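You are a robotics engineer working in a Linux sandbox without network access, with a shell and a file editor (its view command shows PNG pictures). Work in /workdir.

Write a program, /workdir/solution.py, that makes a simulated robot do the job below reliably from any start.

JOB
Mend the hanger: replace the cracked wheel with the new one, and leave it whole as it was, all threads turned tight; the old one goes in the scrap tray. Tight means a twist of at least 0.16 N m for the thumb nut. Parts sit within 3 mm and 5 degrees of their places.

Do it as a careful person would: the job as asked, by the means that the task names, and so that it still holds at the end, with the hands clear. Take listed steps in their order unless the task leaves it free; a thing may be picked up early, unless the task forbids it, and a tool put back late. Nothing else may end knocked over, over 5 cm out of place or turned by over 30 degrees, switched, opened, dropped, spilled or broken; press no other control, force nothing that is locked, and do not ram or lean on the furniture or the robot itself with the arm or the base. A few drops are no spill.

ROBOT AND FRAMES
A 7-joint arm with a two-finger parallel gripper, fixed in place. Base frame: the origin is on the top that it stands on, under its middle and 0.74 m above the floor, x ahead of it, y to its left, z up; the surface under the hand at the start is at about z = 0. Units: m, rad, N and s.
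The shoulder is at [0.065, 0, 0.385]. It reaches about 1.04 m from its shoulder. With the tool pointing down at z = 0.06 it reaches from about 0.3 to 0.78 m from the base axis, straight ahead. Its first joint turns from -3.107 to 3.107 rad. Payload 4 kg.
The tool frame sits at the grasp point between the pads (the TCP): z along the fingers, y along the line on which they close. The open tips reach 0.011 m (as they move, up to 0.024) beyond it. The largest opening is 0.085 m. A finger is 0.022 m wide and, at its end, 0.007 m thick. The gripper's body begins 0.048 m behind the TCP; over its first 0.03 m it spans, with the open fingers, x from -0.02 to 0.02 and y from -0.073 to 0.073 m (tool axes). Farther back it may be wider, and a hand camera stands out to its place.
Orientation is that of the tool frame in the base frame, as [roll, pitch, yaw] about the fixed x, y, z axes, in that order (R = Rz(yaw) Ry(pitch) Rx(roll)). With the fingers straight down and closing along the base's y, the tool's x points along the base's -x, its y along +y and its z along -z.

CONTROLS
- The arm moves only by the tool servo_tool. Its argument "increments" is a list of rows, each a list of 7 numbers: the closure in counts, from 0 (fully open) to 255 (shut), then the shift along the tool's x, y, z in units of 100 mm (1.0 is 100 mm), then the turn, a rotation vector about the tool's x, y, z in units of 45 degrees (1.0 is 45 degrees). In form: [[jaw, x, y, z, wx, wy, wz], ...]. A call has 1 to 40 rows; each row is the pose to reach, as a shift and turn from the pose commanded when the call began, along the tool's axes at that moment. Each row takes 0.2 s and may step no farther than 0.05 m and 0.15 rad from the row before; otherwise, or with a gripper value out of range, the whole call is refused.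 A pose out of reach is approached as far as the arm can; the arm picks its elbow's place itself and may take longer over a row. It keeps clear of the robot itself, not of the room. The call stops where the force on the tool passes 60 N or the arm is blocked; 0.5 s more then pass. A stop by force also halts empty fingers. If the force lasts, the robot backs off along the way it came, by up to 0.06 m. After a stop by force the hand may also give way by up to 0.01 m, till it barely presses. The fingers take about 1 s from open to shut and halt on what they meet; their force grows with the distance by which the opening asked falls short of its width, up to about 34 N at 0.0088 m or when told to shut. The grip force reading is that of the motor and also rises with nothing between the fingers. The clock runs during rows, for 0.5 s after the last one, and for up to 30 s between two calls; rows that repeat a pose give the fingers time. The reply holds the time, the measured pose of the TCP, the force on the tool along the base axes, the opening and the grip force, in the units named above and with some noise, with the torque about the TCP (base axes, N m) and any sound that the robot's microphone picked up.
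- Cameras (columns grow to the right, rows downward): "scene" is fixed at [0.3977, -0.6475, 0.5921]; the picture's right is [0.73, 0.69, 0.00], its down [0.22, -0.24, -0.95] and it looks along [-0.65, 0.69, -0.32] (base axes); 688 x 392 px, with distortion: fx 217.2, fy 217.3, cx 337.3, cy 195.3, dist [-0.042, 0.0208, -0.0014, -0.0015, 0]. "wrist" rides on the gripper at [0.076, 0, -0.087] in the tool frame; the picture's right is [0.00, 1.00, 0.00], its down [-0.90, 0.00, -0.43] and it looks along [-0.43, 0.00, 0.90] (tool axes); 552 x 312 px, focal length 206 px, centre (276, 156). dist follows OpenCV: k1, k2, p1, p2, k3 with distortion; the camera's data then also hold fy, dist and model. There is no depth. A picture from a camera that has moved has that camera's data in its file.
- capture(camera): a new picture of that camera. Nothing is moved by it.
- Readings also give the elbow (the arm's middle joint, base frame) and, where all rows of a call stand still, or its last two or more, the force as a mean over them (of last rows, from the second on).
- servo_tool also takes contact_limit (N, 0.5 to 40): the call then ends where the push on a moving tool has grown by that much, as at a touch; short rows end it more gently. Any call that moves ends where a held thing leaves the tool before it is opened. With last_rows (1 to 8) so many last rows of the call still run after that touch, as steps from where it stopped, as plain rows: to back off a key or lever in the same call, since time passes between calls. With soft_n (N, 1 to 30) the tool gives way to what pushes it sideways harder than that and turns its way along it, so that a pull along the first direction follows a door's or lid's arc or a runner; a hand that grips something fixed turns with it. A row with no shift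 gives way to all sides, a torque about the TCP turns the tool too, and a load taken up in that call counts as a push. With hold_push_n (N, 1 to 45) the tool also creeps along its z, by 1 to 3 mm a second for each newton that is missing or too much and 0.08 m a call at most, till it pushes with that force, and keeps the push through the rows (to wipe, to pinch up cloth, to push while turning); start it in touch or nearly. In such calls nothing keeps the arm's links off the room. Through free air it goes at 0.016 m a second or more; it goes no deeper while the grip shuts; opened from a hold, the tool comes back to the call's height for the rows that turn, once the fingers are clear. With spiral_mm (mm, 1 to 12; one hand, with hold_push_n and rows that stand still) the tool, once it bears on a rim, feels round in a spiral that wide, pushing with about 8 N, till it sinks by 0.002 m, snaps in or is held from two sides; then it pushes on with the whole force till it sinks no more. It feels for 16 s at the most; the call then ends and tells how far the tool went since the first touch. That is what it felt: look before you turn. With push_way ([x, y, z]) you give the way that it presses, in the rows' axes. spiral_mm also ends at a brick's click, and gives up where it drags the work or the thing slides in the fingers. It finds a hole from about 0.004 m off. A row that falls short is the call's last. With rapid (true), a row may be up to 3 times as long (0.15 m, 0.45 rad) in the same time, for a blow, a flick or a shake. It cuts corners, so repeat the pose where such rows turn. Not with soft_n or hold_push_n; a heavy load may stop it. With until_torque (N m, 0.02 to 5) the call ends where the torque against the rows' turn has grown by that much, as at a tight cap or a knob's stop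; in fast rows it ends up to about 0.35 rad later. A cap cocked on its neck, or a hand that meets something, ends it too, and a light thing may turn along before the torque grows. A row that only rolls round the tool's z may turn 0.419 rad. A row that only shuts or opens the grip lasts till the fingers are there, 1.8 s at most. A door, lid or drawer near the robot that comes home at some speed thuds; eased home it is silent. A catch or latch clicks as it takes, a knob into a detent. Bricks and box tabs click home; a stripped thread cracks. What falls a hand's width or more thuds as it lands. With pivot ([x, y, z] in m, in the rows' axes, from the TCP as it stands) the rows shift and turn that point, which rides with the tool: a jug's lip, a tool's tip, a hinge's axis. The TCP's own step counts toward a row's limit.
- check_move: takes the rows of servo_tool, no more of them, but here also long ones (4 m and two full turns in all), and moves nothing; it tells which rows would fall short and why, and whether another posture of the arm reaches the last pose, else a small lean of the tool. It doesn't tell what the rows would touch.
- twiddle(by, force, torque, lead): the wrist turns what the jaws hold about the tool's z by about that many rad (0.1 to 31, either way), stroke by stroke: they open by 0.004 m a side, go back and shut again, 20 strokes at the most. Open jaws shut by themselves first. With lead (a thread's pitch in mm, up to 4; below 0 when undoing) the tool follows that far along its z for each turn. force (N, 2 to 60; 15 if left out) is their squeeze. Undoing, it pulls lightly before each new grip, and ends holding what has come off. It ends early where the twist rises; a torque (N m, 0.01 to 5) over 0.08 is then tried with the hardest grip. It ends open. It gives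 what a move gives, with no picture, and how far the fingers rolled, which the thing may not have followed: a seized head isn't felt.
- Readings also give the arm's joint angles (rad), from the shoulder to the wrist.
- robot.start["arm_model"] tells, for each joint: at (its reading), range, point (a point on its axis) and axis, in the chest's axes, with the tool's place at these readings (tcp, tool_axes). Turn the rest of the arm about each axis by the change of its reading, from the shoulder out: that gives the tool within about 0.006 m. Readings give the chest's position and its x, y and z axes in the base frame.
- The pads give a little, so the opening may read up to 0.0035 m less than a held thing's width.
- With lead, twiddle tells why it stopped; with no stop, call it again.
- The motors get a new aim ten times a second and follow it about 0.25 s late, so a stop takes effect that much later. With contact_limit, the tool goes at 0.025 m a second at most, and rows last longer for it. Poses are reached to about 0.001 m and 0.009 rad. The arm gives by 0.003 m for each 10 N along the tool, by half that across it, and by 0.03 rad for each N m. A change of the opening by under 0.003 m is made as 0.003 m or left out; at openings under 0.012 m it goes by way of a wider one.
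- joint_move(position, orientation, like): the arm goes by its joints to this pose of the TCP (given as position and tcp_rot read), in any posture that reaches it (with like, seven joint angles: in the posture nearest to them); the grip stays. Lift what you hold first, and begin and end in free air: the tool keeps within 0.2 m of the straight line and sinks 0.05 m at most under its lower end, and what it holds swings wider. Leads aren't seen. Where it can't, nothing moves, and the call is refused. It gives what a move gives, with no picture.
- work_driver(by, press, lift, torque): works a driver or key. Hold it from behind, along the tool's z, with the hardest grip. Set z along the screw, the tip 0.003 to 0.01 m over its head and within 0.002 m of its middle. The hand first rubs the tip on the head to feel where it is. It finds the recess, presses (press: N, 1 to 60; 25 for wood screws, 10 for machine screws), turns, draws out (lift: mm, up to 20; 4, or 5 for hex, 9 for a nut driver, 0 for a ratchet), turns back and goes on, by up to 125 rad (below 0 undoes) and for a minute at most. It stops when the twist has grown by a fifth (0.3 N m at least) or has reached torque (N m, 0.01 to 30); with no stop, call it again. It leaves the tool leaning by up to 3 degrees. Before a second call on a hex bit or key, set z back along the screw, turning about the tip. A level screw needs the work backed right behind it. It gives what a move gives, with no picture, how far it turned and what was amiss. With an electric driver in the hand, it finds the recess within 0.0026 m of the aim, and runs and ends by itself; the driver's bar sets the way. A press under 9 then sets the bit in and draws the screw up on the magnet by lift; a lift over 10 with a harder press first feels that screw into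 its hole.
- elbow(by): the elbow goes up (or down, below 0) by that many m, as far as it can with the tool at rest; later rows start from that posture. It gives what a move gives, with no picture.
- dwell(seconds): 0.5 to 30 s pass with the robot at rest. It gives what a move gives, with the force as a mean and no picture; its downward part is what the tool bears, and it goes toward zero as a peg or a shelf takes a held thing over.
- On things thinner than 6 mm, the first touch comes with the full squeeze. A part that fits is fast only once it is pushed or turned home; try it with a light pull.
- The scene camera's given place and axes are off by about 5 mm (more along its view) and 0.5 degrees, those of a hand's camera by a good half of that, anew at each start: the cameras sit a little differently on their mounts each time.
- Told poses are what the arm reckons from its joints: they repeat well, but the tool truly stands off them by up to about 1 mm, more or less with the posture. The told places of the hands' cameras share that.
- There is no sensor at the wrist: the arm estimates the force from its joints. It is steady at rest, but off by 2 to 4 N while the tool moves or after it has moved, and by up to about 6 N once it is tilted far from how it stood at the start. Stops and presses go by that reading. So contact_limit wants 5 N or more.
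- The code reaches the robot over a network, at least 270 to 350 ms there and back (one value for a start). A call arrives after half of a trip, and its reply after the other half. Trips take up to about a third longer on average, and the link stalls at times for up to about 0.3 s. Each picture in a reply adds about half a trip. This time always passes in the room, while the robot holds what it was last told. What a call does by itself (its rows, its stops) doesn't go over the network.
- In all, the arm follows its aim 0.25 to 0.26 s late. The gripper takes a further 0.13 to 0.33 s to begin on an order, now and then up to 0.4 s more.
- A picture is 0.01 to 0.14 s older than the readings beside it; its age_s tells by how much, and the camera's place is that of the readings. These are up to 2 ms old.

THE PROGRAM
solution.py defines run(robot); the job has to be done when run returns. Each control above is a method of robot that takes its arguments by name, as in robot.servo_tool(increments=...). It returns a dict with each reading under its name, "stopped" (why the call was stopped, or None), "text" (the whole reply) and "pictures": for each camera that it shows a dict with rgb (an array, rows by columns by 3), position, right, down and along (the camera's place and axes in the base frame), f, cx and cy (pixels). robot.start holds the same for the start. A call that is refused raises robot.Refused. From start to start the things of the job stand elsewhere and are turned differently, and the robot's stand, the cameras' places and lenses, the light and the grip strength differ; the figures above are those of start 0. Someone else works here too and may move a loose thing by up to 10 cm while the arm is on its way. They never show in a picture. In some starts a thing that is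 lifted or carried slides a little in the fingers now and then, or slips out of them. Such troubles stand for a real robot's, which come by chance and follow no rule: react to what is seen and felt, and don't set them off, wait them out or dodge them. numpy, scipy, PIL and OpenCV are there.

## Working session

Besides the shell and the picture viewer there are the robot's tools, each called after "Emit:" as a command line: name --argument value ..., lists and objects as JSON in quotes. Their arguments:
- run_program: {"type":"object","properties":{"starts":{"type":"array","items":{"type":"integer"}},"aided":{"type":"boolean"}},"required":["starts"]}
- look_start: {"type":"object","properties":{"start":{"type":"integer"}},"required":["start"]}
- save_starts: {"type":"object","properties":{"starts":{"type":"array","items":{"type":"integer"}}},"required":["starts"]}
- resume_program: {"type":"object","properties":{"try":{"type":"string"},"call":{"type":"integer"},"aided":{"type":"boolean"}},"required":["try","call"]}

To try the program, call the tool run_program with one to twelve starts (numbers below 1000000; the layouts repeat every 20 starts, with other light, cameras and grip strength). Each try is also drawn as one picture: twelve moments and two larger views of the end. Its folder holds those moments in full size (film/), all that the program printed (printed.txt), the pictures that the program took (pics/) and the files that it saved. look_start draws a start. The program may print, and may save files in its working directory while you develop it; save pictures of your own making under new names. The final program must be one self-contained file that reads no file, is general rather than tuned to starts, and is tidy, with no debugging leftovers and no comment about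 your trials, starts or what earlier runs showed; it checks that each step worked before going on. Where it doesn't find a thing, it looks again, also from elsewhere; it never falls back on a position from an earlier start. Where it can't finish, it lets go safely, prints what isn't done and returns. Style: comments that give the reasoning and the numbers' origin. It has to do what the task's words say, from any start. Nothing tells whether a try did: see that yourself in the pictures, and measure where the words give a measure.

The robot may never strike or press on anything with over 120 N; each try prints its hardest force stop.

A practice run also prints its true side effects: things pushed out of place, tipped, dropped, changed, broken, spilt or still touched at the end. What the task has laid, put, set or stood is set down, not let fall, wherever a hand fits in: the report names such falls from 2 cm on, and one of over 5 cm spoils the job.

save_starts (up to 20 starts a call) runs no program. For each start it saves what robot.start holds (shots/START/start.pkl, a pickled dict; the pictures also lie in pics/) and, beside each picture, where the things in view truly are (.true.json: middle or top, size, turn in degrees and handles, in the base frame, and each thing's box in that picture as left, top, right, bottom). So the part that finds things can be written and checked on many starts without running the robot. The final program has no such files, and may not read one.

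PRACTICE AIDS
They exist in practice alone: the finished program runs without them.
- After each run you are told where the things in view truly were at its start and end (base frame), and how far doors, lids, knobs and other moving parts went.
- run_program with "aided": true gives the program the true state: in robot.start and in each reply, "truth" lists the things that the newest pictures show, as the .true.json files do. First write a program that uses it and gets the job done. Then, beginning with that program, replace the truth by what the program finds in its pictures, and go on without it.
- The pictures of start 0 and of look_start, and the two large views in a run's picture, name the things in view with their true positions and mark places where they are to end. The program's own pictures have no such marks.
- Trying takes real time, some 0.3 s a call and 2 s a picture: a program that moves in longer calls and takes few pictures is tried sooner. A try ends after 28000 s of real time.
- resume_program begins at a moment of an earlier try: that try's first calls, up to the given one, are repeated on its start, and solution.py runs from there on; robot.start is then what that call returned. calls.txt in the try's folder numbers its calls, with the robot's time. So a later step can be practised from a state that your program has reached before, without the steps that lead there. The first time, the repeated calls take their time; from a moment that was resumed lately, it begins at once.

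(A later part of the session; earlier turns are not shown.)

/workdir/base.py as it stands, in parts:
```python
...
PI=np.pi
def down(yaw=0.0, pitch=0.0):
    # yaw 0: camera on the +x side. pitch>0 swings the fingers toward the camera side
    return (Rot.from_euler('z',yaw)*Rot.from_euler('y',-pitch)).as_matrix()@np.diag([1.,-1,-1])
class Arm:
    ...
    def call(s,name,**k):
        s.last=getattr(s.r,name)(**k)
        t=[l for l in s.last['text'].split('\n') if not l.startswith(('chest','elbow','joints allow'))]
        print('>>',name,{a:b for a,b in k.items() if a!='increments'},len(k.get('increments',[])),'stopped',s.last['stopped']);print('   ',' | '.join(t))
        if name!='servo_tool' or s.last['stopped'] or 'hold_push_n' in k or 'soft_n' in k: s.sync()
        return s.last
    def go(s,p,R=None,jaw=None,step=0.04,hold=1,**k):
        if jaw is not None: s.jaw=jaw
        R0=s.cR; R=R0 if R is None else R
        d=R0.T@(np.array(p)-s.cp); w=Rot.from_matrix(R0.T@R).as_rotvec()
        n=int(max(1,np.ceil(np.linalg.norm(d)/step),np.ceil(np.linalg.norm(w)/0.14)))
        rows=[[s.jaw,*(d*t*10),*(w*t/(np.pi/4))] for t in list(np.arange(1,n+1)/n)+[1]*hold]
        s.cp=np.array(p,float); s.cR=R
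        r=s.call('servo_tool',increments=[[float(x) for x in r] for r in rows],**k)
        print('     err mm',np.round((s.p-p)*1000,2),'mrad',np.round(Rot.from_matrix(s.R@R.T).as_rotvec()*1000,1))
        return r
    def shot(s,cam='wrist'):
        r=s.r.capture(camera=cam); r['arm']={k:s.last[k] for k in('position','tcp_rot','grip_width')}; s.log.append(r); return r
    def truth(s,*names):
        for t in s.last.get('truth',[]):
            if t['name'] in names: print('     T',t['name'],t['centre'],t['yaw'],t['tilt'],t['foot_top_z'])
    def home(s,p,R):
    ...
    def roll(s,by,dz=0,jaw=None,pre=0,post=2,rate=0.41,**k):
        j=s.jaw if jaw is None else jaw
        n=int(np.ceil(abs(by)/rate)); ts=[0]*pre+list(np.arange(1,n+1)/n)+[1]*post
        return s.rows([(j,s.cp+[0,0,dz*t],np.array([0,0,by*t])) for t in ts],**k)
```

Emit:
resume_program --try "004_start1" --call 24 --aided true

```text
start 1: the program ran to its end; ended at 179 s after 57 calls; force stops 0; side effects: dh nut1 is still touched; picture: runs/005_start1/film.png
truly, at the start (base frame, m): wheel middle [0.445, 0.24, 0.039], turned 0.0 degrees; wheel middle [0.694, 0.136, 0.009], turned -18.0 degrees; hanger cover plate middle [0.5, 0.24, 0.063], turned 0.0 degrees; thumb nut middle [0.445, 0.24, 0.074], turned 0.0 degrees; thumb nut middle [0.555, 0.24, 0.074], turned 0.0 degrees; cracked wheel middle [0.555, 0.24, 0.039], turned 0.0 degrees; scrap top [0.815, 0.323, 0.004], turned -11.0 degrees; leaflet middle [0.429, 0.532, 0.133], turned 4.0 degrees; plate rest middle [0.24, 0.35, 0.01], turned 0.0 degrees
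truly, at the end (base frame, m): wheel middle [0.445, 0.24, 0.039], turned 0.0 degrees; wheel middle [0.694, 0.136, 0.009], turned -18.0 degrees; hanger cover plate middle [0.5, 0.24, 0.063], turned 0.0 degrees; thumb nut middle [0.445, 0.24, 0.074], turned 0.0 degrees; thumb nut middle [0.554, 0.24, 0.117], turned -127.0 degrees; cracked wheel middle [0.555, 0.24, 0.039], turned 0.0 degrees; scrap top [0.815, 0.323, 0.004], turned -11.0 degrees; scrap tray middle [0.815, 0.323, 0.018], turned -11.0 degrees; leaflet middle [0.429, 0.532, 0.133], turned 4.0 degrees; plate rest middle [0.24, 0.35, 0.01], turned 0.0 degrees
_s: 163.4 | position: [0.5542, 0.2394, 0.0971] | tcp_rot: [-3.136, -0.003, 2.901] | wrist_force: [-0.5, 1.1, 0.5] | mean force: [0.34, 1.26, 1.03] | wrist_torque: [0.06, -0.23, -0.09] | grip_width: 0.04 | gripper_force: 0.0 | joint angles: [0.017, 1.126, -0.853, 1.443, 0.932, 1.012, 1.799]
     err mm [-0.8  -0.6  -0.72] mrad [-4.7  4.2  1. ]
>> servo_tool {} 14 stopped None
    time_s: 168.3 | position: [0.5548, 0.2401, 0.0973] | tcp_rot: [3.138, -0.005, -1.698] | wrist_force: [-0.2, 1.5, 1.2] | mean force: [-0.38, 1.25, 1.31] | wrist_torque: [-0.27, -0.19, 0.08] | grip_width: 0.04 | gripper_force: 0.0 | joint angles: [0.897, 1.073, 0.841, 1.484, -0.887, 1.0, -1.517]
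>> servo_tool {} 1 stopped None
    time_s: 170.0 | position: [0.5551, 0.2401, 0.0976] | tcp_rot: [3.14, -0.005, -1.698] | wrist_force: [0.8, 1.6, 1.8] | mean force: [0.25, 1.51, 1.47] | wrist_torque: [-0.28, -0.2, 0.09] | grip_width: 0.0272 | gripper_force: 44.2 | joint angles: [0.897, 1.073, 0.84, 1.484, -0.887, 0.998, -1.515]
     err mm [ 0.1   0.1  -0.22] mrad [-4.8  2.2  2. ]
>> servo_tool {} 14 stopped None
    time_s: 174.9 | position: [0.5549, 0.2395, 0.0979] | tcp_rot: [-3.136, -0.002, 2.901] | wrist_force: [0.7, 1.1, 0.8] | mean force: [0.8, 1.17, 1.07] | wrist_torque: [-0.17, -0.12, 0.04] | grip_width: 0.0272 | gripper_force: 43.6 | joint angles: [0.007, 1.138, -0.88, 1.44, 0.956, 1.031, 1.787]
     T thumb nut [0.445, 0.24, 0.074] 0.0 0 [0.066, 0.082]
     T thumb nut [0.555, 0.24, 0.083] -127.0 0 [0.075, 0.091]
>> servo_tool {} 3 stopped None
    time_s: 176.3 | position: [0.5549, 0.2394, 0.101] | tcp_rot: [-3.136, -0.002, 2.899] | wrist_force: [-0.4, 1.9, -1.4] | mean force: [-0.56, 1.88, -1.35] | wrist_torque: [-0.24, -0.25, -0.06] | grip_width: 0.0272 | gripper_force: 43.7 | joint angles: [0.007, 1.133, -0.883, 1.44, 0.953, 1.035, 1.789]
     err mm [-0.1  -0.6  -0.74] mrad [-5.   3.3 -1. ]
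     T thumb nut [0.445, 0.24, 0.074] 0.0 0 [0.066, 0.082]
     T thumb nut [0.555, 0.239, 0.086] -127.0 1 [0.078, 0.094]
>> servo_tool {} 2 stopped None
    time_s: 178.0 | position: [0.5544, 0.24, 0.1316] | tcp_rot: [-3.136, -0.002, 2.899] | wrist_force: [-0.4, 0.4, 0.5] | wrist_torque: [-0.02, -0.18, 0.02] | grip_width: 0.0272 | gripper_force: 44.3 | joint angles: [-0.002, 1.086, -0.909, 1.431, 0.913, 1.082, 1.81]
     err mm [-0.6   0.   -0.14] mrad [-5.   3.3 -1. ]
     T thumb nut [0.445, 0.24, 0.074] 0.0 0 [0.066, 0.082]
     T thumb nut [0.554, 0.24, 0.116] -127.0 0 [0.108, 0.125]
```

```bash
cd /workdir; ls runs; cat runs/005*/printed.txt | sed -e 's/| joint angles: \[\([^]]*\)\]/| q \1/; s/wrist_//g; s/gripper_force/gf/; s/position/p/; s/stopped None//' | grep -v "0.445, 0.24" | grep -v "^>>" | cut -c1-290 | head -70
```

```text
002_start1
003_start1
004_start1
005_start1
    time_s: 40.8 | p: [0.5553, 0.24, 0.1112] | tcp_rot: [3.14, 0.0, 0.004] | force: [-1.4, 0.7, -0.5] | torque: [-0.08, -0.15, 0.03] | grip_width: 0.0451 | gf: 0.1 | q 0.304, 0.927, -0.262, 1.456, 0.295, 0.799, -0.668
     err mm [0.3 0.  1.2] mrad [-1.6 -0.   4. ]
    time_s: 43.3 | p: [0.5557, 0.2401, 0.1109] | tcp_rot: [3.141, 0.004, -1.698] | force: [-0.9, 0.6, 0.7] | mean force: [-0.88, 0.7, 0.76] | torque: [-0.02, -0.24, 0.01] | grip_width: 0.0451 | gf: 0.0 | q 0.901, 1.051, 0.857, 1.485, -0.883, 1.019, -1.513
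    time_s: 44.5 | p: [0.5541, 0.2397, 0.0907] | tcp_rot: [3.138, -0.007, -1.697] | force: [0.3, 0.3, 0.4] | torque: [-0.06, 0.06, 0.24] | grip_width: 0.0451 | gf: 0.1 | q 0.895, 1.084, 0.838, 1.485, -0.895, 0.993, -1.508
     err mm [-0.9 -0.3  0.2] mrad [-6.5  4.5  3. ]
    time_s: 46.2 | p: [0.5549, 0.2395, 0.0912] | tcp_rot: [3.14, -0.007, -1.697] | force: [1.4, 0.6, 0.4] | mean force: [0.83, 0.49, 0.37] | torque: [-0.17, -0.17, 0.29] | grip_width: 0.0291 | gf: 43.5 | q 0.895, 1.084, 0.838, 1.485, -0.897, 0.99, -1.508
     err mm [-0.1 -0.5  0.7] mrad [-6.7  2.5  3. ]
    time_s: 51.1 | p: [0.5545, 0.2399, 0.0923] | tcp_rot: [-3.136, 0.0, 2.905] | force: [0.5, 0.0, 2.5] | mean force: [0.79, 0.03, 2.42] | torque: [-0.06, -0.03, 0.14] | grip_width: 0.0291 | gf: 43.8 | q 0.01, 1.145, -0.876, 1.445, 0.969, 1.021, 1.78
     T thumb nut [0.555, 0.24, 0.075] -95.0 0 [0.067, 0.083]
    time_s: 52.5 | p: [0.5545, 0.2399, 0.0923] | tcp_rot: [-3.136, 0.0, 2.9] | force: [1.5, 0.9, -5.2] | mean force: [1.87, 1.05, -4.37] | torque: [0.01, -0.05, 0.15] | grip_width: 0.0291 | gf: 44.0 | q 0.012, 1.145, -0.874, 1.443, 0.965, 1.021, 1.778
     err mm [-0.5  -0.1  -2.12] mrad [-5.4  1.3  0. ]
     T thumb nut [0.555, 0.24, 0.075] -96.0 0 [0.067, 0.083]
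    time_s: 53.5 | p: [0.5545, 0.2399, 0.0923] | tcp_rot: [-3.138, -0.002, 2.899] | force: [-1.1, -0.4, 0.9] | torque: [-0.02, 0.01, 0.13] | grip_width: 0.0291 | gf: 44.0 | q 0.01, 1.145, -0.874, 1.443, 0.965, 1.019, 1.778
     err mm [-0.5  -0.1   0.88] mrad [-3.   2.8 -1. ]
    time_s: 55.0 | p: [0.5542, 0.2399, 0.0911] | tcp_rot: [-3.138, -0.002, 2.899] | force: [-0.3, -0.1, 0.3] | mean force: [-0.42, -0.13, 0.85] | torque: [0.02, -0.07, 0.13] | grip_width: 0.04 | gf: 0.0 | q 0.01, 1.147, -0.873, 1.443, 0.967, 1.018, 1.778
     err mm [-0.8  -0.1  -0.32] mrad [-3.   2.8 -1. ]
    time_s: 59.8 | p: [0.5541, 0.2396, 0.0913] | tcp_rot: [3.138, 0.0, -1.698] | force: [-1.7, 1.5, 0.0] | mean force: [-1.69, 1.32, 0.37] | torque: [-0.3, -0.38, 0.01] | grip_width: 0.04 | gf: 0.1 | q 0.918, 1.105, 0.895, 1.491, -0.955, 1.026, -1.47
    time_s: 61.5 | p: [0.5547, 0.2396, 0.0916] | tcp_rot: [3.14, 0.0, -1.697] | force: [-0.1, 1.2, 0.2] | mean force: [-1.03, 1.39, 0.12] | torque: [-0.29, -0.5, -0.03] | grip_width: 0.0291 | gf: 44.1 | q 0.918, 1.105, 0.895, 1.491, -0.955, 1.025, -1.47
     err mm [-0.3  -0.4   0.18] mrad [0.2 1.6 3. ]
    time_s: 66.4 | p: [0.5547, 0.2397, 0.0926] | tcp_rot: [-3.14, 0.0, 2.901] | force: [0.1, -0.1, 1.2] | mean force: [0.56, -0.08, 1.22] | torque: [-0.17, 0.02, 0.18] | grip_width: 0.0291 | gf: 43.9 | q 0.021, 1.131, -0.845, 1.447, 0.935, 0.998, 1.798
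     T thumb nut [0.555, 0.24, 0.076] 168.0 0 [0.068, 0.084]
    time_s: 67.9 | p: [0.5547, 0.2397, 0.0926] | tcp_rot: [-3.14, 0.0, 2.899] | force: [1.5, 1.4, -7.0] | mean force: [1.6, 1.29, -5.39] | torque: [-0.2, 0.0, 0.15] | grip_width: 0.0291 | gf: 44.0 | q 0.021, 1.129, -0.843, 1.447, 0.935, 0.997, 1.796
     err mm [-0.3  -0.3  -2.73] mrad [-1.5  0.4 -1. ]
     T thumb nut [0.555, 0.24, 0.076] 168.0 0 [0.068, 0.084]
    time_s: 69.0 | p: [0.5547, 0.2397, 0.0926] | tcp_rot: [-3.14, 0.0, 2.899] | force: [-1.1, -0.1, 0.8] | torque: [-0.19, 0.04, 0.14] | grip_width: 0.0291 | gf: 43.9 | q 0.021, 1.129, -0.843, 1.447, 0.934, 0.997, 1.796
     err mm [-0.3  -0.3   0.27] mrad [-1.5  0.4 -1. ]
    time_s: 70.4 | p: [0.5549, 0.2397, 0.0928] | tcp_rot: [-3.14, 0.0, 2.897] | force: [-0.9, 0.5, -0.1] | mean force: [-0.86, 0.25, 0.05] | torque: [-0.15, -0.1, 0.17] | grip_width: 0.04 | gf: 0.1 | q 0.021, 1.129, -0.843, 1.447, 0.934, 0.997, 1.796
     err mm [-0.1  -0.3   0.47] mrad [-1.5  0.4 -3. ]
    time_s: 75.4 | p: [0.554, 0.2397, 0.0916] | tcp_rot: [3.14, 0.0, -1.7] | force: [-0.3, 0.6, 0.2] | mean force: [-0.41, 0.83, 1.18] | torque: [-0.07, -0.14, 0.12] | grip_width: 0.04 | gf: 0.0 | q 0.93, 1.115, 0.922, 1.496, -0.981, 1.038, -1.456
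    time_s: 77.0 | p: [0.5549, 0.2397, 0.0931] | tcp_rot: [3.141, 0.002, -1.698] | force: [1.3, 1.1, 0.6] | mean force: [0.39, 0.95, 0.29] | torque: [-0.16, -0.28, 0.11] | grip_width: 0.0291 | gf: 44.1 | q 0.93, 1.114, 0.923, 1.494, -0.979, 1.038, -1.456
     err mm [-0.1  -0.3   0.77] mrad [2.1 0.3 2. ]
    time_s: 81.9 | p: [0.5548, 0.2398, 0.0941] | tcp_rot: [-3.14, -0.002, 2.908] | force: [-0.7, -0.3, 3.8] | mean force: [-0.07, -0.15, 3.54] | torque: [-0.05, -0.27, -0.05] | grip_width: 0.0291 | gf: 43.8 | q 0.028, 1.121, -0.826, 1.445, 0.915, 0.99, 1.817
     T thumb nut [0.555, 0.24, 0.077] 70.0 0 [0.069, 0.085]
    time_s: 83.4 | p: [0.5548, 0.2398, 0.0941] | tcp_rot: [-3.14, -0.002, 2.908] | force: [1.1, 0.9, -1.5] | mean force: [1.15, 0.9, -1.59] | torque: [-0.06, -0.28, -0.04] | grip_width: 0.0291 | gf: 43.6 | q 0.028, 1.121, -0.826, 1.445, 0.913, 0.99, 1.819
     err mm [-0.2  -0.2  -2.15] mrad [-1.1  2.3  8. ]
     T thumb nut [0.555, 0.24, 0.077] 70.0 0 [0.069, 0.085]
    time_s: 84.4 | p: [0.5548, 0.2398, 0.0941] | tcp_rot: [-3.138, -0.002, 2.904] | force: [-1.1, -0.4, 3.8] | torque: [-0.08, -0.24, -0.03] | grip_width: 0.0291 | gf: 43.6 | q 0.03, 1.121, -0.824, 1.443, 0.911, 0.991, 1.817
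     err mm [-0.2  -0.2   0.85] mrad [-3.   2.8  4. ]
    time_s: 85.8 | p: [0.554, 0.2398, 0.0932] | tcp_rot: [-3.138, -0.002, 2.904] | force: [0.3, 1.2, 0.3] | mean force: [-0.45, 0.42, 1.71] | torque: [-0.06, 0.03, -0.05] | grip_width: 0.04 | gf: 0.1 | q 0.03, 1.121, -0.822, 1.445, 0.913, 0.988, 1.813
     err mm [-1.   -0.2  -0.05] mrad [-3.   2.8  4. ]
    time_s: 90.7 | p: [0.5548, 0.2395, 0.0926] | tcp_rot: [3.14, 0.0, -1.7] | force: [-1.1, 1.6, -0.4] | mean force: [-0.66, 1.29, 0.29] | torque: [-0.28, -0.25, 0.09] | grip_width: 0.04 | gf: 0.1 | q 0.916, 1.101, 0.89, 1.491, -0.949, 1.023, -1.475
    time_s: 92.4 | p: [0.5549, 0.2394, 0.0928] | tcp_rot: [3.14, 0.0, -1.698] | force: [-0.8, 1.6, -0.2] | mean force: [-1.01, 1.63, -0.31] | torque: [-0.27, -0.35, 0.14] | grip_width: 0.0285 | gf: 43.5 | q 0.916, 1.1, 0.89, 1.491, -0.949, 1.023, -1.473
     err mm [-0.1  -0.6  -0.45] mrad [0.2 1.6 2. ]
    time_s: 97.3 | p: [0.5543, 0.2398, 0.0938] | tcp_rot: [-3.142, 0.003, 2.903] | force: [-0.5, -0.6, 0.1] | mean force: [-0.26, -0.33, 0.34] | torque: [0.33, -0.18, 0.06] | grip_width: 0.0272 | gf: 43.9 | q 0.019, 1.127, -0.846, 1.452, 0.942, 0.997, 1.792
     T thumb nut [0.555, 0.24, 0.078] -37.0 0 [0.07, 0.086]
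    time_s: 98.8 | p: [0.5543, 0.2398, 0.0938] | tcp_rot: [-3.14, 0.003, 2.903] | force: [1.0, 0.2, -7.8] | mean force: [1.26, 0.41, -7.11] | torque: [0.34, -0.17, 0.06] | grip_width: 0.0272 | gf: 43.3 | q 0.021, 1.127, -0.846, 1.452, 0.941, 0.997, 1.792
     err mm [-0.7  -0.2  -3.36] mrad [-2.3 -2.5  3. ]
     T thumb nut [0.555, 0.24, 0.078] -37.0 0 [0.07, 0.086]
    time_s: 99.9 | p: [0.5543, 0.2399, 0.0938] | tcp_rot: [-3.14, 0.003, 2.903] | force: [-1.3, -1.1, 0.1] | torque: [0.3, -0.1, 0.03] | grip_width: 0.0272 | gf: 43.7 | q 0.021, 1.127, -0.845, 1.45, 0.939, 0.998, 1.792
     err mm [-0.7  -0.1  -0.36] mrad [-2.3 -2.5  3. ]
    time_s: 101.4 | p: [0.5545, 0.2399, 0.0938] | tcp_rot: [-3.135, -0.005, 2.902] | force: [0.5, 0.2, 0.0] | mean force: [-0.29, -0.24, -0.12] | torque: [0.14, 0.04, 0.07] | grip_width: 0.04 | gf: 0.1 | q 0.023, 1.131, -0.848, 1.438, 0.932, 1.011, 1.801
     err mm [-0.5  -0.1  -0.36] mrad [-5.2  6.4  2. ]
    time_s: 106.2 | p: [0.5548, 0.2397, 0.0942] | tcp_rot: [3.138, -0.005, -1.7] | force: [-0.5, 0.4, -0.4] | mean force: [-0.69, 0.42, -0.02] | torque: [0.0, -0.02, 0.16] | grip_width: 0.04 | gf: 0.1 | q 0.93, 1.114, 0.922, 1.485, -0.967, 1.045, -1.471
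    time_s: 107.9 | p: [0.5548, 0.2397, 0.0941] | tcp_rot: [3.138, -0.005, -1.7] | force: [0.2, 0.1, -0.4] | mean force: [-0.23, 0.37, -0.32] | torque: [0.05, -0.01, 0.14] | grip_width: 0.0272 | gf: 43.9 | q 0.929, 1.112, 0.92, 1.485, -0.965, 1.045, -1.47
     err mm [-0.2  -0.3  -0.06] mrad [-4.5  4.2 -0. ]
    time_s: 112.8 | p: [0.5548, 0.2397, 0.0951] | tcp_rot: [3.141, 0.0, 2.9] | force: [-1.1, 1.3, 0.3] | mean force: [-0.61, 1.08, 0.37] | torque: [-0.17, -0.45, 0.11] | grip_width: 0.0272 | gf: 43.7 | q 0.028, 1.115, -0.822, 1.449, 0.908, 0.984, 1.813
     T thumb nut [0.555, 0.24, 0.079] -127.0 0 [0.071, 0.087]
    time_s: 114.3 | p: [0.5548, 0.2397, 0.0951] | tcp_rot: [3.141, -0.002, 2.899] | force: [0.3, 2.2, -7.8] | mean force: [0.6, 2.4, -6.87] | torque: [-0.15, -0.48, 0.08] | grip_width: 0.0272 | gf: 43.7 | q 0.028, 1.114, -0.82, 1.447, 0.906, 0.984, 1.813
     err mm [-0.2  -0.3  -2.98] mrad [ 1.1  1.8 -1. ]
     T thumb nut [0.555, 0.24, 0.079] -127.0 0 [0.071, 0.087]
    time_s: 115.3 | p: [0.5548, 0.2397, 0.0951] | tcp_rot: [3.141, -0.002, 2.899] | force: [-2.0, 0.9, 0.3] | torque: [-0.16, -0.42, 0.08] | grip_width: 0.0272 | gf: 44.3 | q 0.03, 1.115, -0.82, 1.447, 0.906, 0.984, 1.813
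     err mm [-0.2  -0.3   0.02] mrad [ 1.1  1.8 -1. ]
    time_s: 116.8 | p: [0.5549, 0.2397, 0.0952] | tcp_rot: [3.141, -0.002, 2.899] | force: [-0.8, 1.5, 0.2] | mean force: [-1.06, 1.37, 0.0] | torque: [-0.21, -0.25, 0.1] | grip_width: 0.04 | gf: 0.1 | q 0.03, 1.115, -0.82, 1.447, 0.906, 0.984, 1.813
     err mm [-0.1  -0.3   0.12] mrad [ 1.1  1.8 -1. ]
    time_s: 121.6 | p: [0.5545, 0.2396, 0.0948] | tcp_rot: [3.14, -0.007, -1.698] | force: [-0.5, 1.0, 1.4] | mean force: [-0.48, 1.01, 1.33] | torque: [-0.15, -0.2, 0.11] | grip_width: 0.04 | gf: 0.1 | q 0.92, 1.1, 0.895, 1.487, -0.941, 1.028, -1.484
    time_s: 123.5 | p: [0.5549, 0.2398, 0.0949] | tcp_rot: [3.14, -0.005, -1.697] | force: [0.8, 1.2, 1.5] | mean force: [0.03, 1.1, 1.43] | torque: [-0.14, -0.24, 0.12] | grip_width: 0.0272 | gf: 44.3 | q 0.92, 1.1, 0.894, 1.487, -0.941, 1.028, -1.482
     err mm [-0.1  -0.2  -0.18] mrad [-4.8  2.2  3. ]
    time_s: 128.3 | p: [0.5549, 0.2399, 0.0962] | tcp_rot: [-3.14, 0.006, 2.901] | force: [-0.8, -0.4, -0.6] | mean force: [0.44, 0.25, -0.63] | torque: [0.25, -0.33, 0.1] | grip_width: 0.0272 | gf: 43.6 | q 0.019, 1.124, -0.848, 1.452, 0.941, 1.0, 1.791
     T thumb nut [0.555, 0.24, 0.08] 144.0 0 [0.072, 0.088]
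    time_s: 129.8 | p: [0.5549, 0.2399, 0.0962] | tcp_rot: [-3.14, 0.006, 2.899] | force: [2.6, 1.2, -6.4] | mean force: [2.75, 1.4, -6.7] | torque: [0.22, -0.32, 0.13] | grip_width: 0.0272 | gf: 43.4 | q 0.019, 1.122, -0.848, 1.45, 0.939, 1.0, 1.791
```

```bash
cd /workdir; python3 - <<'E'
s=open('base.py').read()
old=s[s.index("        t=[l for l in s.last['text']"):s.index("        if name!='servo_tool'")]
new='''        L=s.last
        t=[l for l in L['text'].split('\\n') if not l.startswith(('chest','elbow','joint','time_s','position','tcp_rot','wrist_','mean force','grip'))]
        print(f"{L['time_s']:.0f} {name[:5]}{len(k.get('increments',[]))}",*[f'{a}={b}' for a,b in k.items() if a not in('increments','position','orientation','like')],'p',np.round(s.p*1000,1),'r',L['tcp_rot'],'F',np.round(L.get('mean force',L['wrist_force']),1),'Tz',L['wrist_torque'][2],'w',round(L['grip_width']*1000,1),'gf',round(L['gripper_force']),'q7',L['joint angles'][6],*t)
'''
s=s.replace(old,new).replace("        print('     err mm'","        0 and print('     err mm'")
s=s.replace("""            if t['name'] in names: print""","""            if t['name'] in names and np.hypot(*(np.array(t['centre'])-s.p)[:2])<0.07: print""")
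open('base.py','w').write(s)
E
cat base.py > solution.py; cat >> solution.py <<'E'
def run(robot):
    a=Arm(robot); a.jaw=255
    H=np.array([0.5,0.24,0])
    R=down(2.9)
    a.go(H+[0.055,0,0.108],R)
    a.go(H+[0.055,0,0.092],R,contact_limit=5); a.truth('thumb nut')
    a.go(a.cp,hold_push_n=5,hold=3); a.truth('thumb nut')
    z=a.p[2]
    for i in range(14):
        a.go(a.cp,jaw=255,hold=0)
        r=a.roll(4.6,-4.6/2/PI*0.00125,until_torque=0.15); a.truth('thumb nut')
        if r['stopped']: break
        p=a.cp.copy()
        if i<2:
            a.go(p+[0,0,0.005],hold=2); a.truth('thumb nut')
            a.go(p,hold=0)
        a.go(p,jaw=135,hold=0)
        a.roll(-4.6)
    for i in range(25):
        a.roll(0.03); a.truth('thumb nut')
    a.shot()
    pickle.dump(a.log,open('log.pkl','wb'))
E
```

```text
(no output)
```

Emit:
resume_program --try "005_start1" --call 57 --aided true

```text
start 1: the program ran to its end; ended at 183 s after 37 calls; force stops 0; side effects: dh nut1 is still touched; picture: runs/006_start1/film.png
truly, at the start (base frame, m): wheel middle [0.445, 0.24, 0.039], turned 0.0 degrees; wheel middle [0.694, 0.136, 0.009], turned -18.0 degrees; hanger cover plate middle [0.5, 0.24, 0.063], turned 0.0 degrees; thumb nut middle [0.445, 0.24, 0.074], turned 0.0 degrees; thumb nut middle [0.555, 0.24, 0.074], turned 0.0 degrees; cracked wheel middle [0.555, 0.24, 0.039], turned 0.0 degrees; scrap top [0.815, 0.323, 0.004], turned -11.0 degrees; leaflet middle [0.429, 0.532, 0.133], turned 4.0 degrees; plate rest middle [0.24, 0.35, 0.01], turned 0.0 degrees
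truly, at the end (base frame, m): wheel middle [0.445, 0.24, 0.039], turned 0.0 degrees; wheel middle [0.694, 0.136, 0.009], turned -18.0 degrees; hanger cover plate middle [0.5, 0.24, 0.063], turned 0.0 degrees; thumb nut middle [0.445, 0.24, 0.074], turned 0.0 degrees; thumb nut middle [0.555, 0.24, 0.078], turned 19.0 degrees; cracked wheel middle [0.555, 0.24, 0.039], turned 0.0 degrees; scrap top [0.815, 0.323, 0.004], turned -11.0 degrees; scrap tray middle [0.815, 0.323, 0.018], turned -11.0 degrees; leaflet middle [0.429, 0.532, 0.133], turned 4.0 degrees; plate rest middle [0.24, 0.35, 0.01], turned 0.0 degrees
 [554.4 240.   90.6] r [-3.138, 0.004, -0.413] F [-0.6  0.1 -0.1] Tz 0.02 w 27.2 gf 44 q7 -0.422
     T thumb nut [0.555, 0.24, 0.078] 43.0 0 [0.07, 0.086]
163 servo3 p [554.4 240.   90.6] r [-3.138, 0.004, -0.44] F [-1.2  0.1  0.1] Tz 0.0 w 27.2 gf 44 q7 -0.445
     T thumb nut [0.555, 0.24, 0.078] 42.0 0 [0.07, 0.086]
164 servo3 p [554.4 240.   90.6] r [-3.138, 0.004, -0.471] F [-1.   1.   0.6] Tz -0.04 w 27.2 gf 44 q7 -0.471
     T thumb nut [0.555, 0.24, 0.078] 40.0 0 [0.07, 0.086]
166 servo3 p [554.4 240.   90.6] r [-3.138, 0.003, -0.503] F [-1.5  2.   1. ] Tz 0.04 w 27.2 gf 44 q7 -0.497
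     T thumb nut [0.555, 0.24, 0.078] 38.0 0 [0.07, 0.086]
168 servo3 p [554.4 240.   90.6] r [-3.138, 0.003, -0.532] F [-0.8  2.   1.3] Tz 0.07 w 27.2 gf 43 q7 -0.522
     T thumb nut [0.555, 0.24, 0.078] 37.0 0 [0.07, 0.086]
169 servo3 p [554.4 240.   90.6] r [-3.138, 0.004, -0.564] F [-0.6  1.   0.9] Tz 0.02 w 27.2 gf 44 q7 -0.548
     T thumb nut [0.555, 0.24, 0.078] 35.0 0 [0.07, 0.086]
170 servo3 p [554.5 240.   90.4] r [-3.138, 0.003, -0.59] F [0.6 0.9 0.8] Tz -0.03 w 27.2 gf 44 q7 -0.571
     T thumb nut [0.555, 0.24, 0.078] 33.0 0 [0.07, 0.086]
172 servo3 p [554.5 240.   90.4] r [-3.138, 0.004, -0.621] F [0.8 1.5 0.7] Tz -0.02 w 27.2 gf 44 q7 -0.597
     T thumb nut [0.555, 0.24, 0.078] 31.0 0 [0.07, 0.086]
173 servo3 p [554.5 240.   90.4] r [-3.138, 0.004, -0.651] F [0.2 1.4 1.2] Tz -0.02 w 27.2 gf 44 q7 -0.623
     T thumb nut [0.555, 0.24, 0.078] 30.0 0 [0.07, 0.086]
175 servo3 p [554.5 240.   90.4] r [-3.138, 0.003, -0.681] F [-0.2  1.1  0.1] Tz 0.0 w 27.2 gf 44 q7 -0.648
     T thumb nut [0.555, 0.24, 0.078] 28.0 0 [0.07, 0.086]
176 servo3 p [554.6 240.   90.4] r [-3.138, 0.004, -0.71] F [-0.8  1.4 -0.8] Tz -0.04 w 27.2 gf 44 q7 -0.672
     T thumb nut [0.555, 0.24, 0.078] 26.0 0 [0.07, 0.086]
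178 servo3 p [554.6 240.   90.4] r [-3.138, 0.003, -0.742] F [-0.4  0.7 -0.2] Tz -0.02 w 27.2 gf 44 q7 -0.698
     T thumb nut [0.555, 0.24, 0.078] 25.0 0 [0.07, 0.086]
179 servo3 p [554.6 240.   90.3] r [-3.138, 0.004, -0.774] F [-0.   0.8 -0. ] Tz -0.05 w 27.2 gf 44 q7 -0.726
     T thumb nut [0.555, 0.24, 0.078] 23.0 0 [0.07, 0.086]
181 servo3 p [554.6 240.   90.3] r [-3.14, 0.004, -0.798] F [-1.3  0.6 -0.1] Tz -0.08 w 27.2 gf 44 q7 -0.747
     T thumb nut [0.555, 0.24, 0.078] 21.0 0 [0.07, 0.086]
182 servo3 p [554.6 240.   90.3] r [-3.14, 0.003, -0.836] F [-0.7  0.2 -0. ] Tz 0.02 w 27.2 gf 44 q7 -0.778
     T thumb nut [0.555, 0.24, 0.078] 19.0 0 [0.07, 0.086]
```

```bash
cd /workdir; ls runs; cat runs/006*/printed.txt | cut -c1-250
```

```text
002_start1
003_start1
004_start1
005_start1
006_start1
125 servo14 p [554.2 240.   97.3] r [-3.14, -0.005, 2.892] F [  1.5   1.  -23.3] Tz 0.11 w 27.2 gf 44 q7 -3.06
127 servo2 contact_limit=5 p [554.3 240.   97.2] r [-3.14, -0.005, 2.892] F [-4.3 -0.7 -0.4] Tz 0.08 w 27.2 gf 44 q7 -3.063 stopped in row 2: the force on the tool changed by as much as was asked; the commanded pose now lies on the row's line, as far
     T thumb nut [0.555, 0.24, 0.079] 143.0 0 [0.071, 0.087]
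128 servo4 hold_push_n=5 p [554.3 240.   97.2] r [-3.14, -0.007, 2.89] F [-7.5 -1.8  3.6] Tz 0.09 w 27.2 gf 44 q7 -3.063
     T thumb nut [0.555, 0.24, 0.079] 143.0 0 [0.071, 0.087]
130 servo1 p [554.3 240.   97.2] r [-3.14, -0.007, 2.89] F [-8.2 -2.1  5.3] Tz 0.08 w 27.2 gf 43 q7 -3.063
132 servo14 until_torque=0.15 p [554.4 240.   97.2] r [3.141, -0.009, 2.81] F [-3.6 -2.6  4.8] Tz 0.05 w 27.2 gf 43 q7 -3.06 out of reach, approached as far as the arm can: row 1 (row 1: joint 7 at its end (1 is at the shoulder); short by 0.0 m and 0
     T thumb nut [0.555, 0.24, 0.079] 138.0 0 [0.071, 0.087]
133 servo3 p [554.3 239.9  97.2] r [3.14, -0.009, 2.81] F [ 0.2 -1.   1.2] Tz 0.03 w 27.2 gf 44 q7 -3.058
     T thumb nut [0.555, 0.24, 0.079] 138.0 0 [0.071, 0.087]
134 servo1 p [554.3 239.9  97.2] r [3.14, -0.007, 2.81] F [-1.1 -1.7  9.9] Tz 0.07 w 27.2 gf 44 q7 -3.056
136 servo1 p [554.3 239.9  97.1] r [3.14, -0.007, 2.811] F [ 0.5  0.  -0. ] Tz 0.07 w 40.3 gf 0 q7 -3.056
142 servo14 p [553.8 239.5  90.9] r [-3.136, 0.0, 1.126] F [-0.5  0.3  0.4] Tz 0.07 w 40.3 gf 0 q7 0.757
143 servo1 p [554.6 239.5  91. ] r [-3.138, 0.0, 1.124] F [0.7 0.4 0.2] Tz 0.07 w 27.2 gf 44 q7 0.756
146 servo14 until_torque=0.15 p [554.4 239.9  90.7] r [-3.138, 0.004, -0.079] F [ 1.1 -0.9  1. ] Tz 0.12 w 27.2 gf 44 q7 -0.145 stopped in row 4: the torque grew by the amount asked; the commanded pose is now the measured one
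     T thumb nut [0.555, 0.24, 0.078] 62.0 0 [0.07, 0.086]
147 servo3 p [554.4 239.9  90.7] r [-3.138, 0.004, -0.11] F [ 0.1 -0.5  0. ] Tz 0.23 w 27.2 gf 44 q7 -0.171
     T thumb nut [0.555, 0.24, 0.078] 61.0 0 [0.07, 0.086]
148 servo3 p [554.4 239.9  90.7] r [-3.138, 0.004, -0.141] F [-0.6 -0.6 -0.4] Tz 0.31 w 27.2 gf 44 q7 -0.197
     T thumb nut [0.555, 0.24, 0.078] 59.0 0 [0.07, 0.086]
150 servo3 p [554.4 239.9  90.7] r [-3.138, 0.004, -0.173] F [ 0.3 -0.  -0.6] Tz 0.3 w 27.2 gf 44 q7 -0.223
     T thumb nut [0.555, 0.24, 0.078] 57.0 0 [0.07, 0.086]
152 servo3 p [554.4 239.9  90.7] r [-3.138, 0.003, -0.202] F [-0.8  0.2 -0.3] Tz 0.22 w 27.2 gf 43 q7 -0.246
     T thumb nut [0.555, 0.24, 0.078] 55.0 0 [0.07, 0.086]
153 servo3 p [554.4 239.9  90.7] r [-3.138, 0.004, -0.23] F [-0.4  0.4 -0.1] Tz 0.18 w 27.2 gf 43 q7 -0.271
     T thumb nut [0.555, 0.24, 0.078] 54.0 0 [0.07, 0.086]
154 servo3 p [554.4 239.9  90.7] r [-3.138, 0.003, -0.262] F [-0.4 -0.2  0.7] Tz 0.22 w 27.2 gf 43 q7 -0.297
     T thumb nut [0.555, 0.24, 0.078] 52.0 0 [0.07, 0.086]
156 servo3 p [554.4 239.9  90.7] r [-3.138, 0.003, -0.291] F [-0.8 -0.3  0.1] Tz 0.14 w 27.2 gf 44 q7 -0.321
     T thumb nut [0.555, 0.24, 0.078] 50.0 0 [0.07, 0.086]
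157 servo3 p [554.4 240.   90.7] r [-3.138, 0.004, -0.323] F [0.1 0.5 0.2] Tz 0.17 w 27.2 gf 44 q7 -0.347
     T thumb nut [0.555, 0.24, 0.078] 48.0 0 [0.07, 0.086]
159 servo3 p [554.4 240.   90.6] r [-3.138, 0.004, -0.351] F [-0.6  0.5  0.1] Tz 0.12 w 27.2 gf 44 q7 -0.37
     T thumb nut [0.555, 0.24, 0.078] 47.0 0 [0.07, 0.086]
160 servo3 p [554.4 240.   90.6] r [-3.138, 0.004, -0.382] F [-1.5 -0.2  0.6] Tz 0.06 w 27.2 gf 44 q7 -0.396
     T thumb nut [0.555, 0.24, 0.078] 45.0 0 [0.07, 0.086]
162 servo3 p [554.4 240.   90.6] r [-3.138, 0.004, -0.413] F [-0.6  0.1 -0.1] Tz 0.02 w 27.2 gf 44 q7 -0.422
     T thumb nut [0.555, 0.24, 0.078] 43.0 0 [0.07, 0.086]
163 servo3 p [554.4 240.   90.6] r [-3.138, 0.004, -0.44] F [-1.2  0.1  0.1] Tz 0.0 w 27.2 gf 44 q7 -0.445
     T thumb nut [0.555, 0.24, 0.078] 42.0 0 [0.07, 0.086]
164 servo3 p [554.4 240.   90.6] r [-3.138, 0.004, -0.471] F [-1.   1.   0.6] Tz -0.04 w 27.2 gf 44 q7 -0.471
     T thumb nut [0.555, 0.24, 0.078] 40.0 0 [0.07, 0.086]
166 servo3 p [554.4 240.   90.6] r [-3.138, 0.003, -0.503] F [-1.5  2.   1. ] Tz 0.04 w 27.2 gf 44 q7 -0.497
     T thumb nut [0.555, 0.24, 0.078] 38.0 0 [0.07, 0.086]
168 servo3 p [554.4 240.   90.6] r [-3.138, 0.003, -0.532] F [-0.8  2.   1.3] Tz 0.07 w 27.2 gf 43 q7 -0.522
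     T thumb nut [0.555, 0.24, 0.078] 37.0 0 [0.07, 0.086]
169 servo3 p [554.4 240.   90.6] r [-3.138, 0.004, -0.564] F [-0.6  1.   0.9] Tz 0.02 w 27.2 gf 44 q7 -0.548
     T thumb nut [0.555, 0.24, 0.078] 35.0 0 [0.07, 0.086]
170 servo3 p [554.5 240.   90.4] r [-3.138, 0.003, -0.59] F [0.6 0.9 0.8] Tz -0.03 w 27.2 gf 44 q7 -0.571
     T thumb nut [0.555, 0.24, 0.078] 33.0 0 [0.07, 0.086]
172 servo3 p [554.5 240.   90.4] r [-3.138, 0.004, -0.621] F [0.8 1.5 0.7] Tz -0.02 w 27.2 gf 44 q7 -0.597
     T thumb nut [0.555, 0.24, 0.078] 31.0 0 [0.07, 0.086]
173 servo3 p [554.5 240.   90.4] r [-3.138, 0.004, -0.651] F [0.2 1.4 1.2] Tz -0.02 w 27.2 gf 44 q7 -0.623
     T thumb nut [0.555, 0.24, 0.078] 30.0 0 [0.07, 0.086]
175 servo3 p [554.5 240.   90.4] r [-3.138, 0.003, -0.681] F [-0.2  1.1  0.1] Tz 0.0 w 27.2 gf 44 q7 -0.648
     T thumb nut [0.555, 0.24, 0.078] 28.0 0 [0.07, 0.086]
176 servo3 p [554.6 240.   90.4] r [-3.138, 0.004, -0.71] F [-0.8  1.4 -0.8] Tz -0.04 w 27.2 gf 44 q7 -0.672
     T thumb nut [0.555, 0.24, 0.078] 26.0 0 [0.07, 0.086]
178 servo3 p [554.6 240.   90.4] r [-3.138, 0.003, -0.742] F [-0.4  0.7 -0.2] Tz -0.02 w 27.2 gf 44 q7 -0.698
     T thumb nut [0.555, 0.24, 0.078] 25.0 0 [0.07, 0.086]
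179 servo3 p [554.6 240.   90.3] r [-3.138, 0.004, -0.774] F [-0.   0.8 -0. ] Tz -0.05 w 27.2 gf 44 q7 -0.726
     T thumb nut [0.555, 0.24, 0.078] 23.0 0 [0.07, 0.086]
181 servo3 p [554.6 240.   90.3] r [-3.14, 0.004, -0.798] F [-1.3  0.6 -0.1] Tz -0.08 w 27.2 gf 44 q7 -0.747
     T thumb nut [0.555, 0.24, 0.078] 21.0 0 [0.07, 0.086]
182 servo3 p [554.6 240.   90.3] r [-3.14, 0.003, -0.836] F [-0.7  0.2 -0. ] Tz 0.02 w 27.2 gf 44 q7 -0.778
     T thumb nut [0.555, 0.24, 0.078] 19.0 0 [0.07, 0.086]
```

```bash
cd /workdir; tail -2 runs/006*/calls.txt; tail -3 runs/005*/calls.txt
cat base.py > solution.py; cat >> solution.py <<'E'
def run(robot):
    a=Arm(robot); a.jaw=135
    H=np.array([0.5,0.24,0])
    a.go(a.cp,hold=0)
    a.go(H+[0.055,0,0.0935],down(1.5))
    for i in range(4):
        a.go(a.cp,jaw=255,hold=0)
        r=a.roll(3.6,-3.6/2/PI*0.00125,until_torque=0.45,rate=0.2); a.truth('thumb nut')
        if r['stopped']: break
        a.go(a.cp,jaw=135,hold=0)
        a.roll(-3.6)
    a.roll(0.0001); a.truth('thumb nut')
    for i in range(20):
        a.roll(0.03); a.truth('thumb nut')
    for i in range(5):
        a.roll(0.2); a.truth('thumb nut')
    a.shot()
    pickle.dump(a.log,open('log.pkl','wb'))
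E
```

```text
93 182.0 s servo_tool
94 182.4 s capture
79 176.7 s capture
80 178.0 s servo_tool
81 178.4 s capture
```

Emit:
resume_program --try "006_start1" --call 94 --aided true

```text
start 1: the program ran to its end; ended at 276 s after 45 calls; force stops 0; side effects: none; picture: runs/007_start1/film.png
truly, at the start (base frame, m): wheel middle [0.445, 0.24, 0.039], turned 0.0 degrees; wheel middle [0.694, 0.136, 0.009], turned -18.0 degrees; hanger cover plate middle [0.5, 0.24, 0.063], turned 0.0 degrees; thumb nut middle [0.445, 0.24, 0.074], turned 0.0 degrees; thumb nut middle [0.555, 0.24, 0.074], turned 0.0 degrees; cracked wheel middle [0.555, 0.24, 0.039], turned 0.0 degrees; scrap top [0.815, 0.323, 0.004], turned -11.0 degrees; leaflet middle [0.429, 0.532, 0.133], turned 4.0 degrees; plate rest middle [0.24, 0.35, 0.01], turned 0.0 degrees
truly, at the end (base frame, m): wheel middle [0.445, 0.24, 0.039], turned 0.0 degrees; wheel middle [0.694, 0.136, 0.009], turned -18.0 degrees; hanger cover plate middle [0.5, 0.24, 0.063], turned 0.0 degrees; thumb nut middle [0.445, 0.24, 0.074], turned 0.0 degrees; thumb nut middle [0.555, 0.24, 0.075], turned -79.0 degrees; cracked wheel middle [0.555, 0.24, 0.039], turned 0.0 degrees; scrap top [0.815, 0.323, 0.004], turned -11.0 degrees; scrap tray middle [0.815, 0.323, 0.018], turned -11.0 degrees; leaflet middle [0.429, 0.532, 0.133], turned 4.0 degrees; plate rest middle [0.24, 0.35, 0.01], turned 0.0 degrees
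239.7  90.8] r [-3.138, -0.002, 1.173] F [-0.7  0.6  0.5] Tz 0.22 w 40.0 gf 0 q7 -0.035
     T thumb nut [0.555, 0.24, 0.075] -79.0 0 [0.067, 0.083]
256 servo3 p [554.4 239.8  90.8] r [-3.139, -0.002, 1.147] F [-0.7  0.6  0.2] Tz 0.24 w 40.0 gf 0 q7 -0.059
     T thumb nut [0.555, 0.24, 0.075] -79.0 0 [0.067, 0.083]
258 servo3 p [554.4 240.   90.9] r [-3.138, -0.002, 1.114] F [-0.9  1.  -0.1] Tz 0.18 w 40.0 gf 0 q7 -0.096
     T thumb nut [0.555, 0.24, 0.075] -79.0 0 [0.067, 0.083]
259 servo3 p [554.4 240.1  90.8] r [-3.138, -0.002, 1.082] F [-1.3  1.1  0.6] Tz 0.1 w 40.0 gf 0 q7 -0.126
     T thumb nut [0.555, 0.24, 0.075] -79.0 0 [0.067, 0.083]
261 servo3 p [554.3 240.1  90.8] r [-3.138, -0.002, 1.056] F [-0.1 -0.4 -0.2] Tz -0.04 w 40.0 gf 0 q7 -0.15
     T thumb nut [0.555, 0.24, 0.075] -79.0 0 [0.067, 0.083]
262 servo3 p [554.4 239.2  90.6] r [-3.138, -0.002, 1.023] F [ 0.5 -0.1 -0.2] Tz 0.01 w 40.0 gf 0 q7 -0.18
     T thumb nut [0.555, 0.24, 0.075] -79.0 0 [0.067, 0.083]
264 servo3 p [554.3 239.3  91.4] r [-3.136, -0.002, 0.991] F [-0.7  0.5 -0.4] Tz -0.02 w 40.0 gf 0 q7 -0.208
     T thumb nut [0.555, 0.24, 0.075] -79.0 0 [0.067, 0.083]
265 servo3 p [554.6 240.1  91. ] r [-3.136, -0.002, 0.965] F [-0.6  0.4  0.7] Tz -0.07 w 40.0 gf 0 q7 -0.232
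     T thumb nut [0.555, 0.24, 0.075] -79.0 0 [0.067, 0.083]
267 servo3 p [554.6 240.   90.8] r [-3.137, -0.002, 0.936] F [-0.3  0.3 -0.1] Tz 0.04 w 40.0 gf 0 q7 -0.26
     T thumb nut [0.555, 0.24, 0.075] -79.0 0 [0.067, 0.083]
268 servo3 p [554.6 240.2  91.7] r [-3.136, -0.002, 0.906] F [-0.7  0.8  0.8] Tz 0.01 w 40.0 gf 0 q7 -0.286
     T thumb nut [0.555, 0.24, 0.075] -79.0 0 [0.067, 0.083]
269 servo3 p [554.6 239.7  91.4] r [-3.136, 0.0, 0.703] F [-0.8 -0.   0.6] Tz 0.06 w 40.0 gf 0 q7 -0.482
     T thumb nut [0.555, 0.24, 0.075] -79.0 0 [0.067, 0.083]
271 servo3 p [554.7 240.2  91.3] r [-3.136, 0.0, 0.505] F [-0.3  0.1  0.6] Tz 0.1 w 40.0 gf 0 q7 -0.665
     T thumb nut [0.555, 0.24, 0.075] -79.0 0 [0.067, 0.083]
272 servo3 p [554.9 239.6  90.8] r [-3.136, 0.0, 0.304] F [-0.4  1.2 -0.5] Tz -0.01 w 40.0 gf 0 q7 -0.855
     T thumb nut [0.555, 0.24, 0.075] -79.0 0 [0.067, 0.083]
274 servo3 p [554.9 239.7  91.2] r [-3.136, 0.0, 0.103] F [-0.8  0.2  0.6] Tz 0.11 w 40.0 gf 0 q7 -1.037
     T thumb nut [0.555, 0.24, 0.075] -79.0 0 [0.067, 0.083]
275 servo3 p [554.9 239.5  90.7] r [-3.139, 0.0, -0.096] F [-0.3  1.1  0.5] Tz 0.12 w 40.0 gf 0 q7 -1.225
     T thumb nut [0.555, 0.24, 0.075] -79.0 0 [0.067, 0.083]
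```

```bash
cd /workdir; cat runs/007*/printed.txt | cut -c1-220 | head -40
```

```text
184 servo1 p [554.7 239.9  90.3] r [-3.14, 0.004, -0.836] F [-0.7  0.2 -0.1] Tz 0.01 w 40.0 gf 0 q7 -0.778
188 servo18 p [554.9 239.7  93.8] r [-3.14, 0.002, 1.503] F [-0.2  0.6  0.4] Tz 0.14 w 40.0 gf 0 q7 1.084
190 servo1 p [554.9 239.7  93.7] r [-3.14, 0.002, 1.501] F [0.  0.4 0.5] Tz 0.13 w 27.2 gf 44 q7 1.082
195 servo20 until_torque=0.45 p [554.9 239.6  92.9] r [-3.14, 0.002, -2.094] F [-0.2  1.2 -0.2] Tz 0.07 w 27.2 gf 43 q7 -1.876
     T thumb nut [0.555, 0.24, 0.077] 173.0 0 [0.069, 0.085]
197 servo1 p [555.  239.6  92.9] r [-3.14, 0.002, -2.094] F [-0.2  1.4 -0.4] Tz 0.12 w 40.0 gf 0 q7 -1.876
201 servo11 p [555.  239.9  93.1] r [3.14, 0.0, 1.503] F [-0.7  0.4  0.5] Tz 0.07 w 40.0 gf 0 q7 0.728
202 servo1 p [555.  239.9  93.3] r [3.14, 0.0, 1.501] F [-0.5  0.3  0.7] Tz 0.03 w 29.1 gf 45 q7 0.728
207 servo20 until_torque=0.45 p [554.7 239.6  92.1] r [-3.14, 0.002, -2.1] F [-0.8 -0.9  0.6] Tz 0.2 w 29.1 gf 43 q7 -2.093
     T thumb nut [0.555, 0.24, 0.076] -33.0 0 [0.068, 0.084]
209 servo1 p [554.7 239.6  92.2] r [-3.14, 0.002, -2.1] F [-0.5 -0.4  0.6] Tz 0.2 w 40.0 gf 0 q7 -2.091
213 servo11 p [555.  240.3  93. ] r [3.138, 0.002, 1.501] F [-0.7  0.6 -0.4] Tz 0.15 w 40.0 gf 0 q7 0.429
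214 servo1 p [555.  240.2  92.9] r [3.138, 0.002, 1.501] F [-0.6  0.7 -0.5] Tz 0.15 w 27.2 gf 44 q7 0.428
219 servo20 until_torque=0.45 p [554.6 239.6  91.8] r [-3.141, -0.002, -2.096] F [ 0.6 -0.8  0.4] Tz 0.01 w 27.2 gf 44 q7 -2.473
     T thumb nut [0.555, 0.24, 0.076] 127.0 0 [0.068, 0.084]
221 servo1 p [554.7 239.6  91.8] r [-3.141, -0.002, -2.096] F [0.3 0.4 0.4] Tz -0.02 w 40.0 gf 0 q7 -2.473
225 servo11 p [554.7 240.1  91.5] r [-3.141, -0.002, 1.503] F [-0.7 -0.1  0.6] Tz 0.08 w 40.0 gf 0 q7 0.29
227 servo1 p [554.9 240.1  91.8] r [-3.141, -0.002, 1.503] F [-0.8  0.4  0.9] Tz 0.09 w 29.1 gf 44 q7 0.29
232 servo20 until_torque=0.45 p [554.6 239.4  91. ] r [-3.14, 0.002, -2.096] F [-0.8 -0.8  0.7] Tz 0.1 w 29.1 gf 44 q7 -2.847
     T thumb nut [0.555, 0.24, 0.075] -79.0 0 [0.067, 0.083]
233 servo1 p [554.6 239.4  91. ] r [-3.14, 0.002, -2.095] F [-0.7 -0.7  0.6] Tz 0.17 w 40.0 gf 0 q7 -2.845
238 servo11 p [554.4 239.8  91.5] r [-3.141, -0.002, 1.501] F [-1.   0.4  1. ] Tz 0.04 w 40.0 gf 0 q7 0.269
239 servo3 p [554.5 239.7  91.5] r [-3.141, -0.002, 1.5] F [-1.1  0.4  0.8] Tz 0.03 w 40.0 gf 0 q7 0.269
     T thumb nut [0.555, 0.24, 0.075] -79.0 0 [0.067, 0.083]
241 servo3 p [554.6 239.8  91.6] r [-3.141, -0.001, 1.473] F [-1.  -0.3  0.4] Tz 0.08 w 40.0 gf 0 q7 0.244
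     T thumb nut [0.555, 0.24, 0.075] -79.0 0 [0.067, 0.083]
242 servo3 p [554.5 239.8  91.3] r [-3.141, -0.002, 1.443] F [-1.2 -0.8  1.6] Tz 0.03 w 40.0 gf 0 q7 0.216
     T thumb nut [0.555, 0.24, 0.075] -79.0 0 [0.067, 0.083]
244 servo3 p [554.4 239.8  91.1] r [-3.14, -0.002, 1.412] F [-1.   0.4  0.3] Tz -0.01 w 40.0 gf 0 q7 0.185
     T thumb nut [0.555, 0.24, 0.075] -79.0 0 [0.067, 0.083]
245 servo3 p [554.5 239.8  91.1] r [-3.14, -0.002, 1.386] F [-0.   0.6  0.5] Tz -0.02 w 40.0 gf 0 q7 0.161
     T thumb nut [0.555, 0.24, 0.075] -79.0 0 [0.067, 0.083]
246 servo3 p [554.3 239.6  90.9] r [-3.14, -0.002, 1.353] F [-0.7  1.7  0. ] Tz -0.09 w 40.0 gf 0 q7 0.131
     T thumb nut [0.555, 0.24, 0.075] -79.0 0 [0.067, 0.083]
248 servo3 p [554.6 240.   90.7] r [-3.14, -0.002, 1.323] F [-0.1  0.8  0.4] Tz -0.12 w 40.0 gf 0 q7 0.103
     T thumb nut [0.555, 0.24, 0.075] -79.0 0 [0.067, 0.083]
249 servo3 p [554.8 239.9  90.8] r [-3.14, -0.002, 1.297] F [-0.6  0.2  0.6] Tz -0.03 w 40.0 gf 0 q7 0.079
     T thumb nut [0.555, 0.24, 0.075] -79.0 0 [0.067, 0.083]
251 servo3 p [554.6 240.   90.6] r [-3.14, -0.002, 1.263] F [-1.2 -0.4  0.2] Tz 0.01 w 40.0 gf 0 q7 0.049
     T thumb nut [0.555, 0.24, 0.075] -79.0 0 [0.067, 0.083]
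```

```bash
cd /workdir; tail -1 runs/007*/calls.txt
cat base.py > solution.py; cat >> solution.py <<'E'
def run(robot):
    a=Arm(robot); a.jaw=135
    H=np.array([0.5,0.24,0])
    a.go(H+[0.055,0,0.091],down(2.0))
    a.call('elbow',by=0.2)
    for i in range(3):
        a.go(a.cp,jaw=255,hold=0)
        r=a.roll(3.6,-3.6/2/PI*0.00125,until_torque=0.4,rate=0.1); a.truth('thumb nut')
        if r['stopped']: break
        a.go(a.cp,jaw=135,hold=0)
        a.roll(-3.6)
    a.roll(0.0001); a.truth('thumb nut')
    for i in range(12):
        a.roll(0.025); a.truth('thumb nut')
    for i in range(5):
        a.roll(0.15); a.truth('thumb nut')
    a.shot()
    pickle.dump(a.log,open('log.pkl','wb'))
E
```

```text
139 275.7 s capture
```

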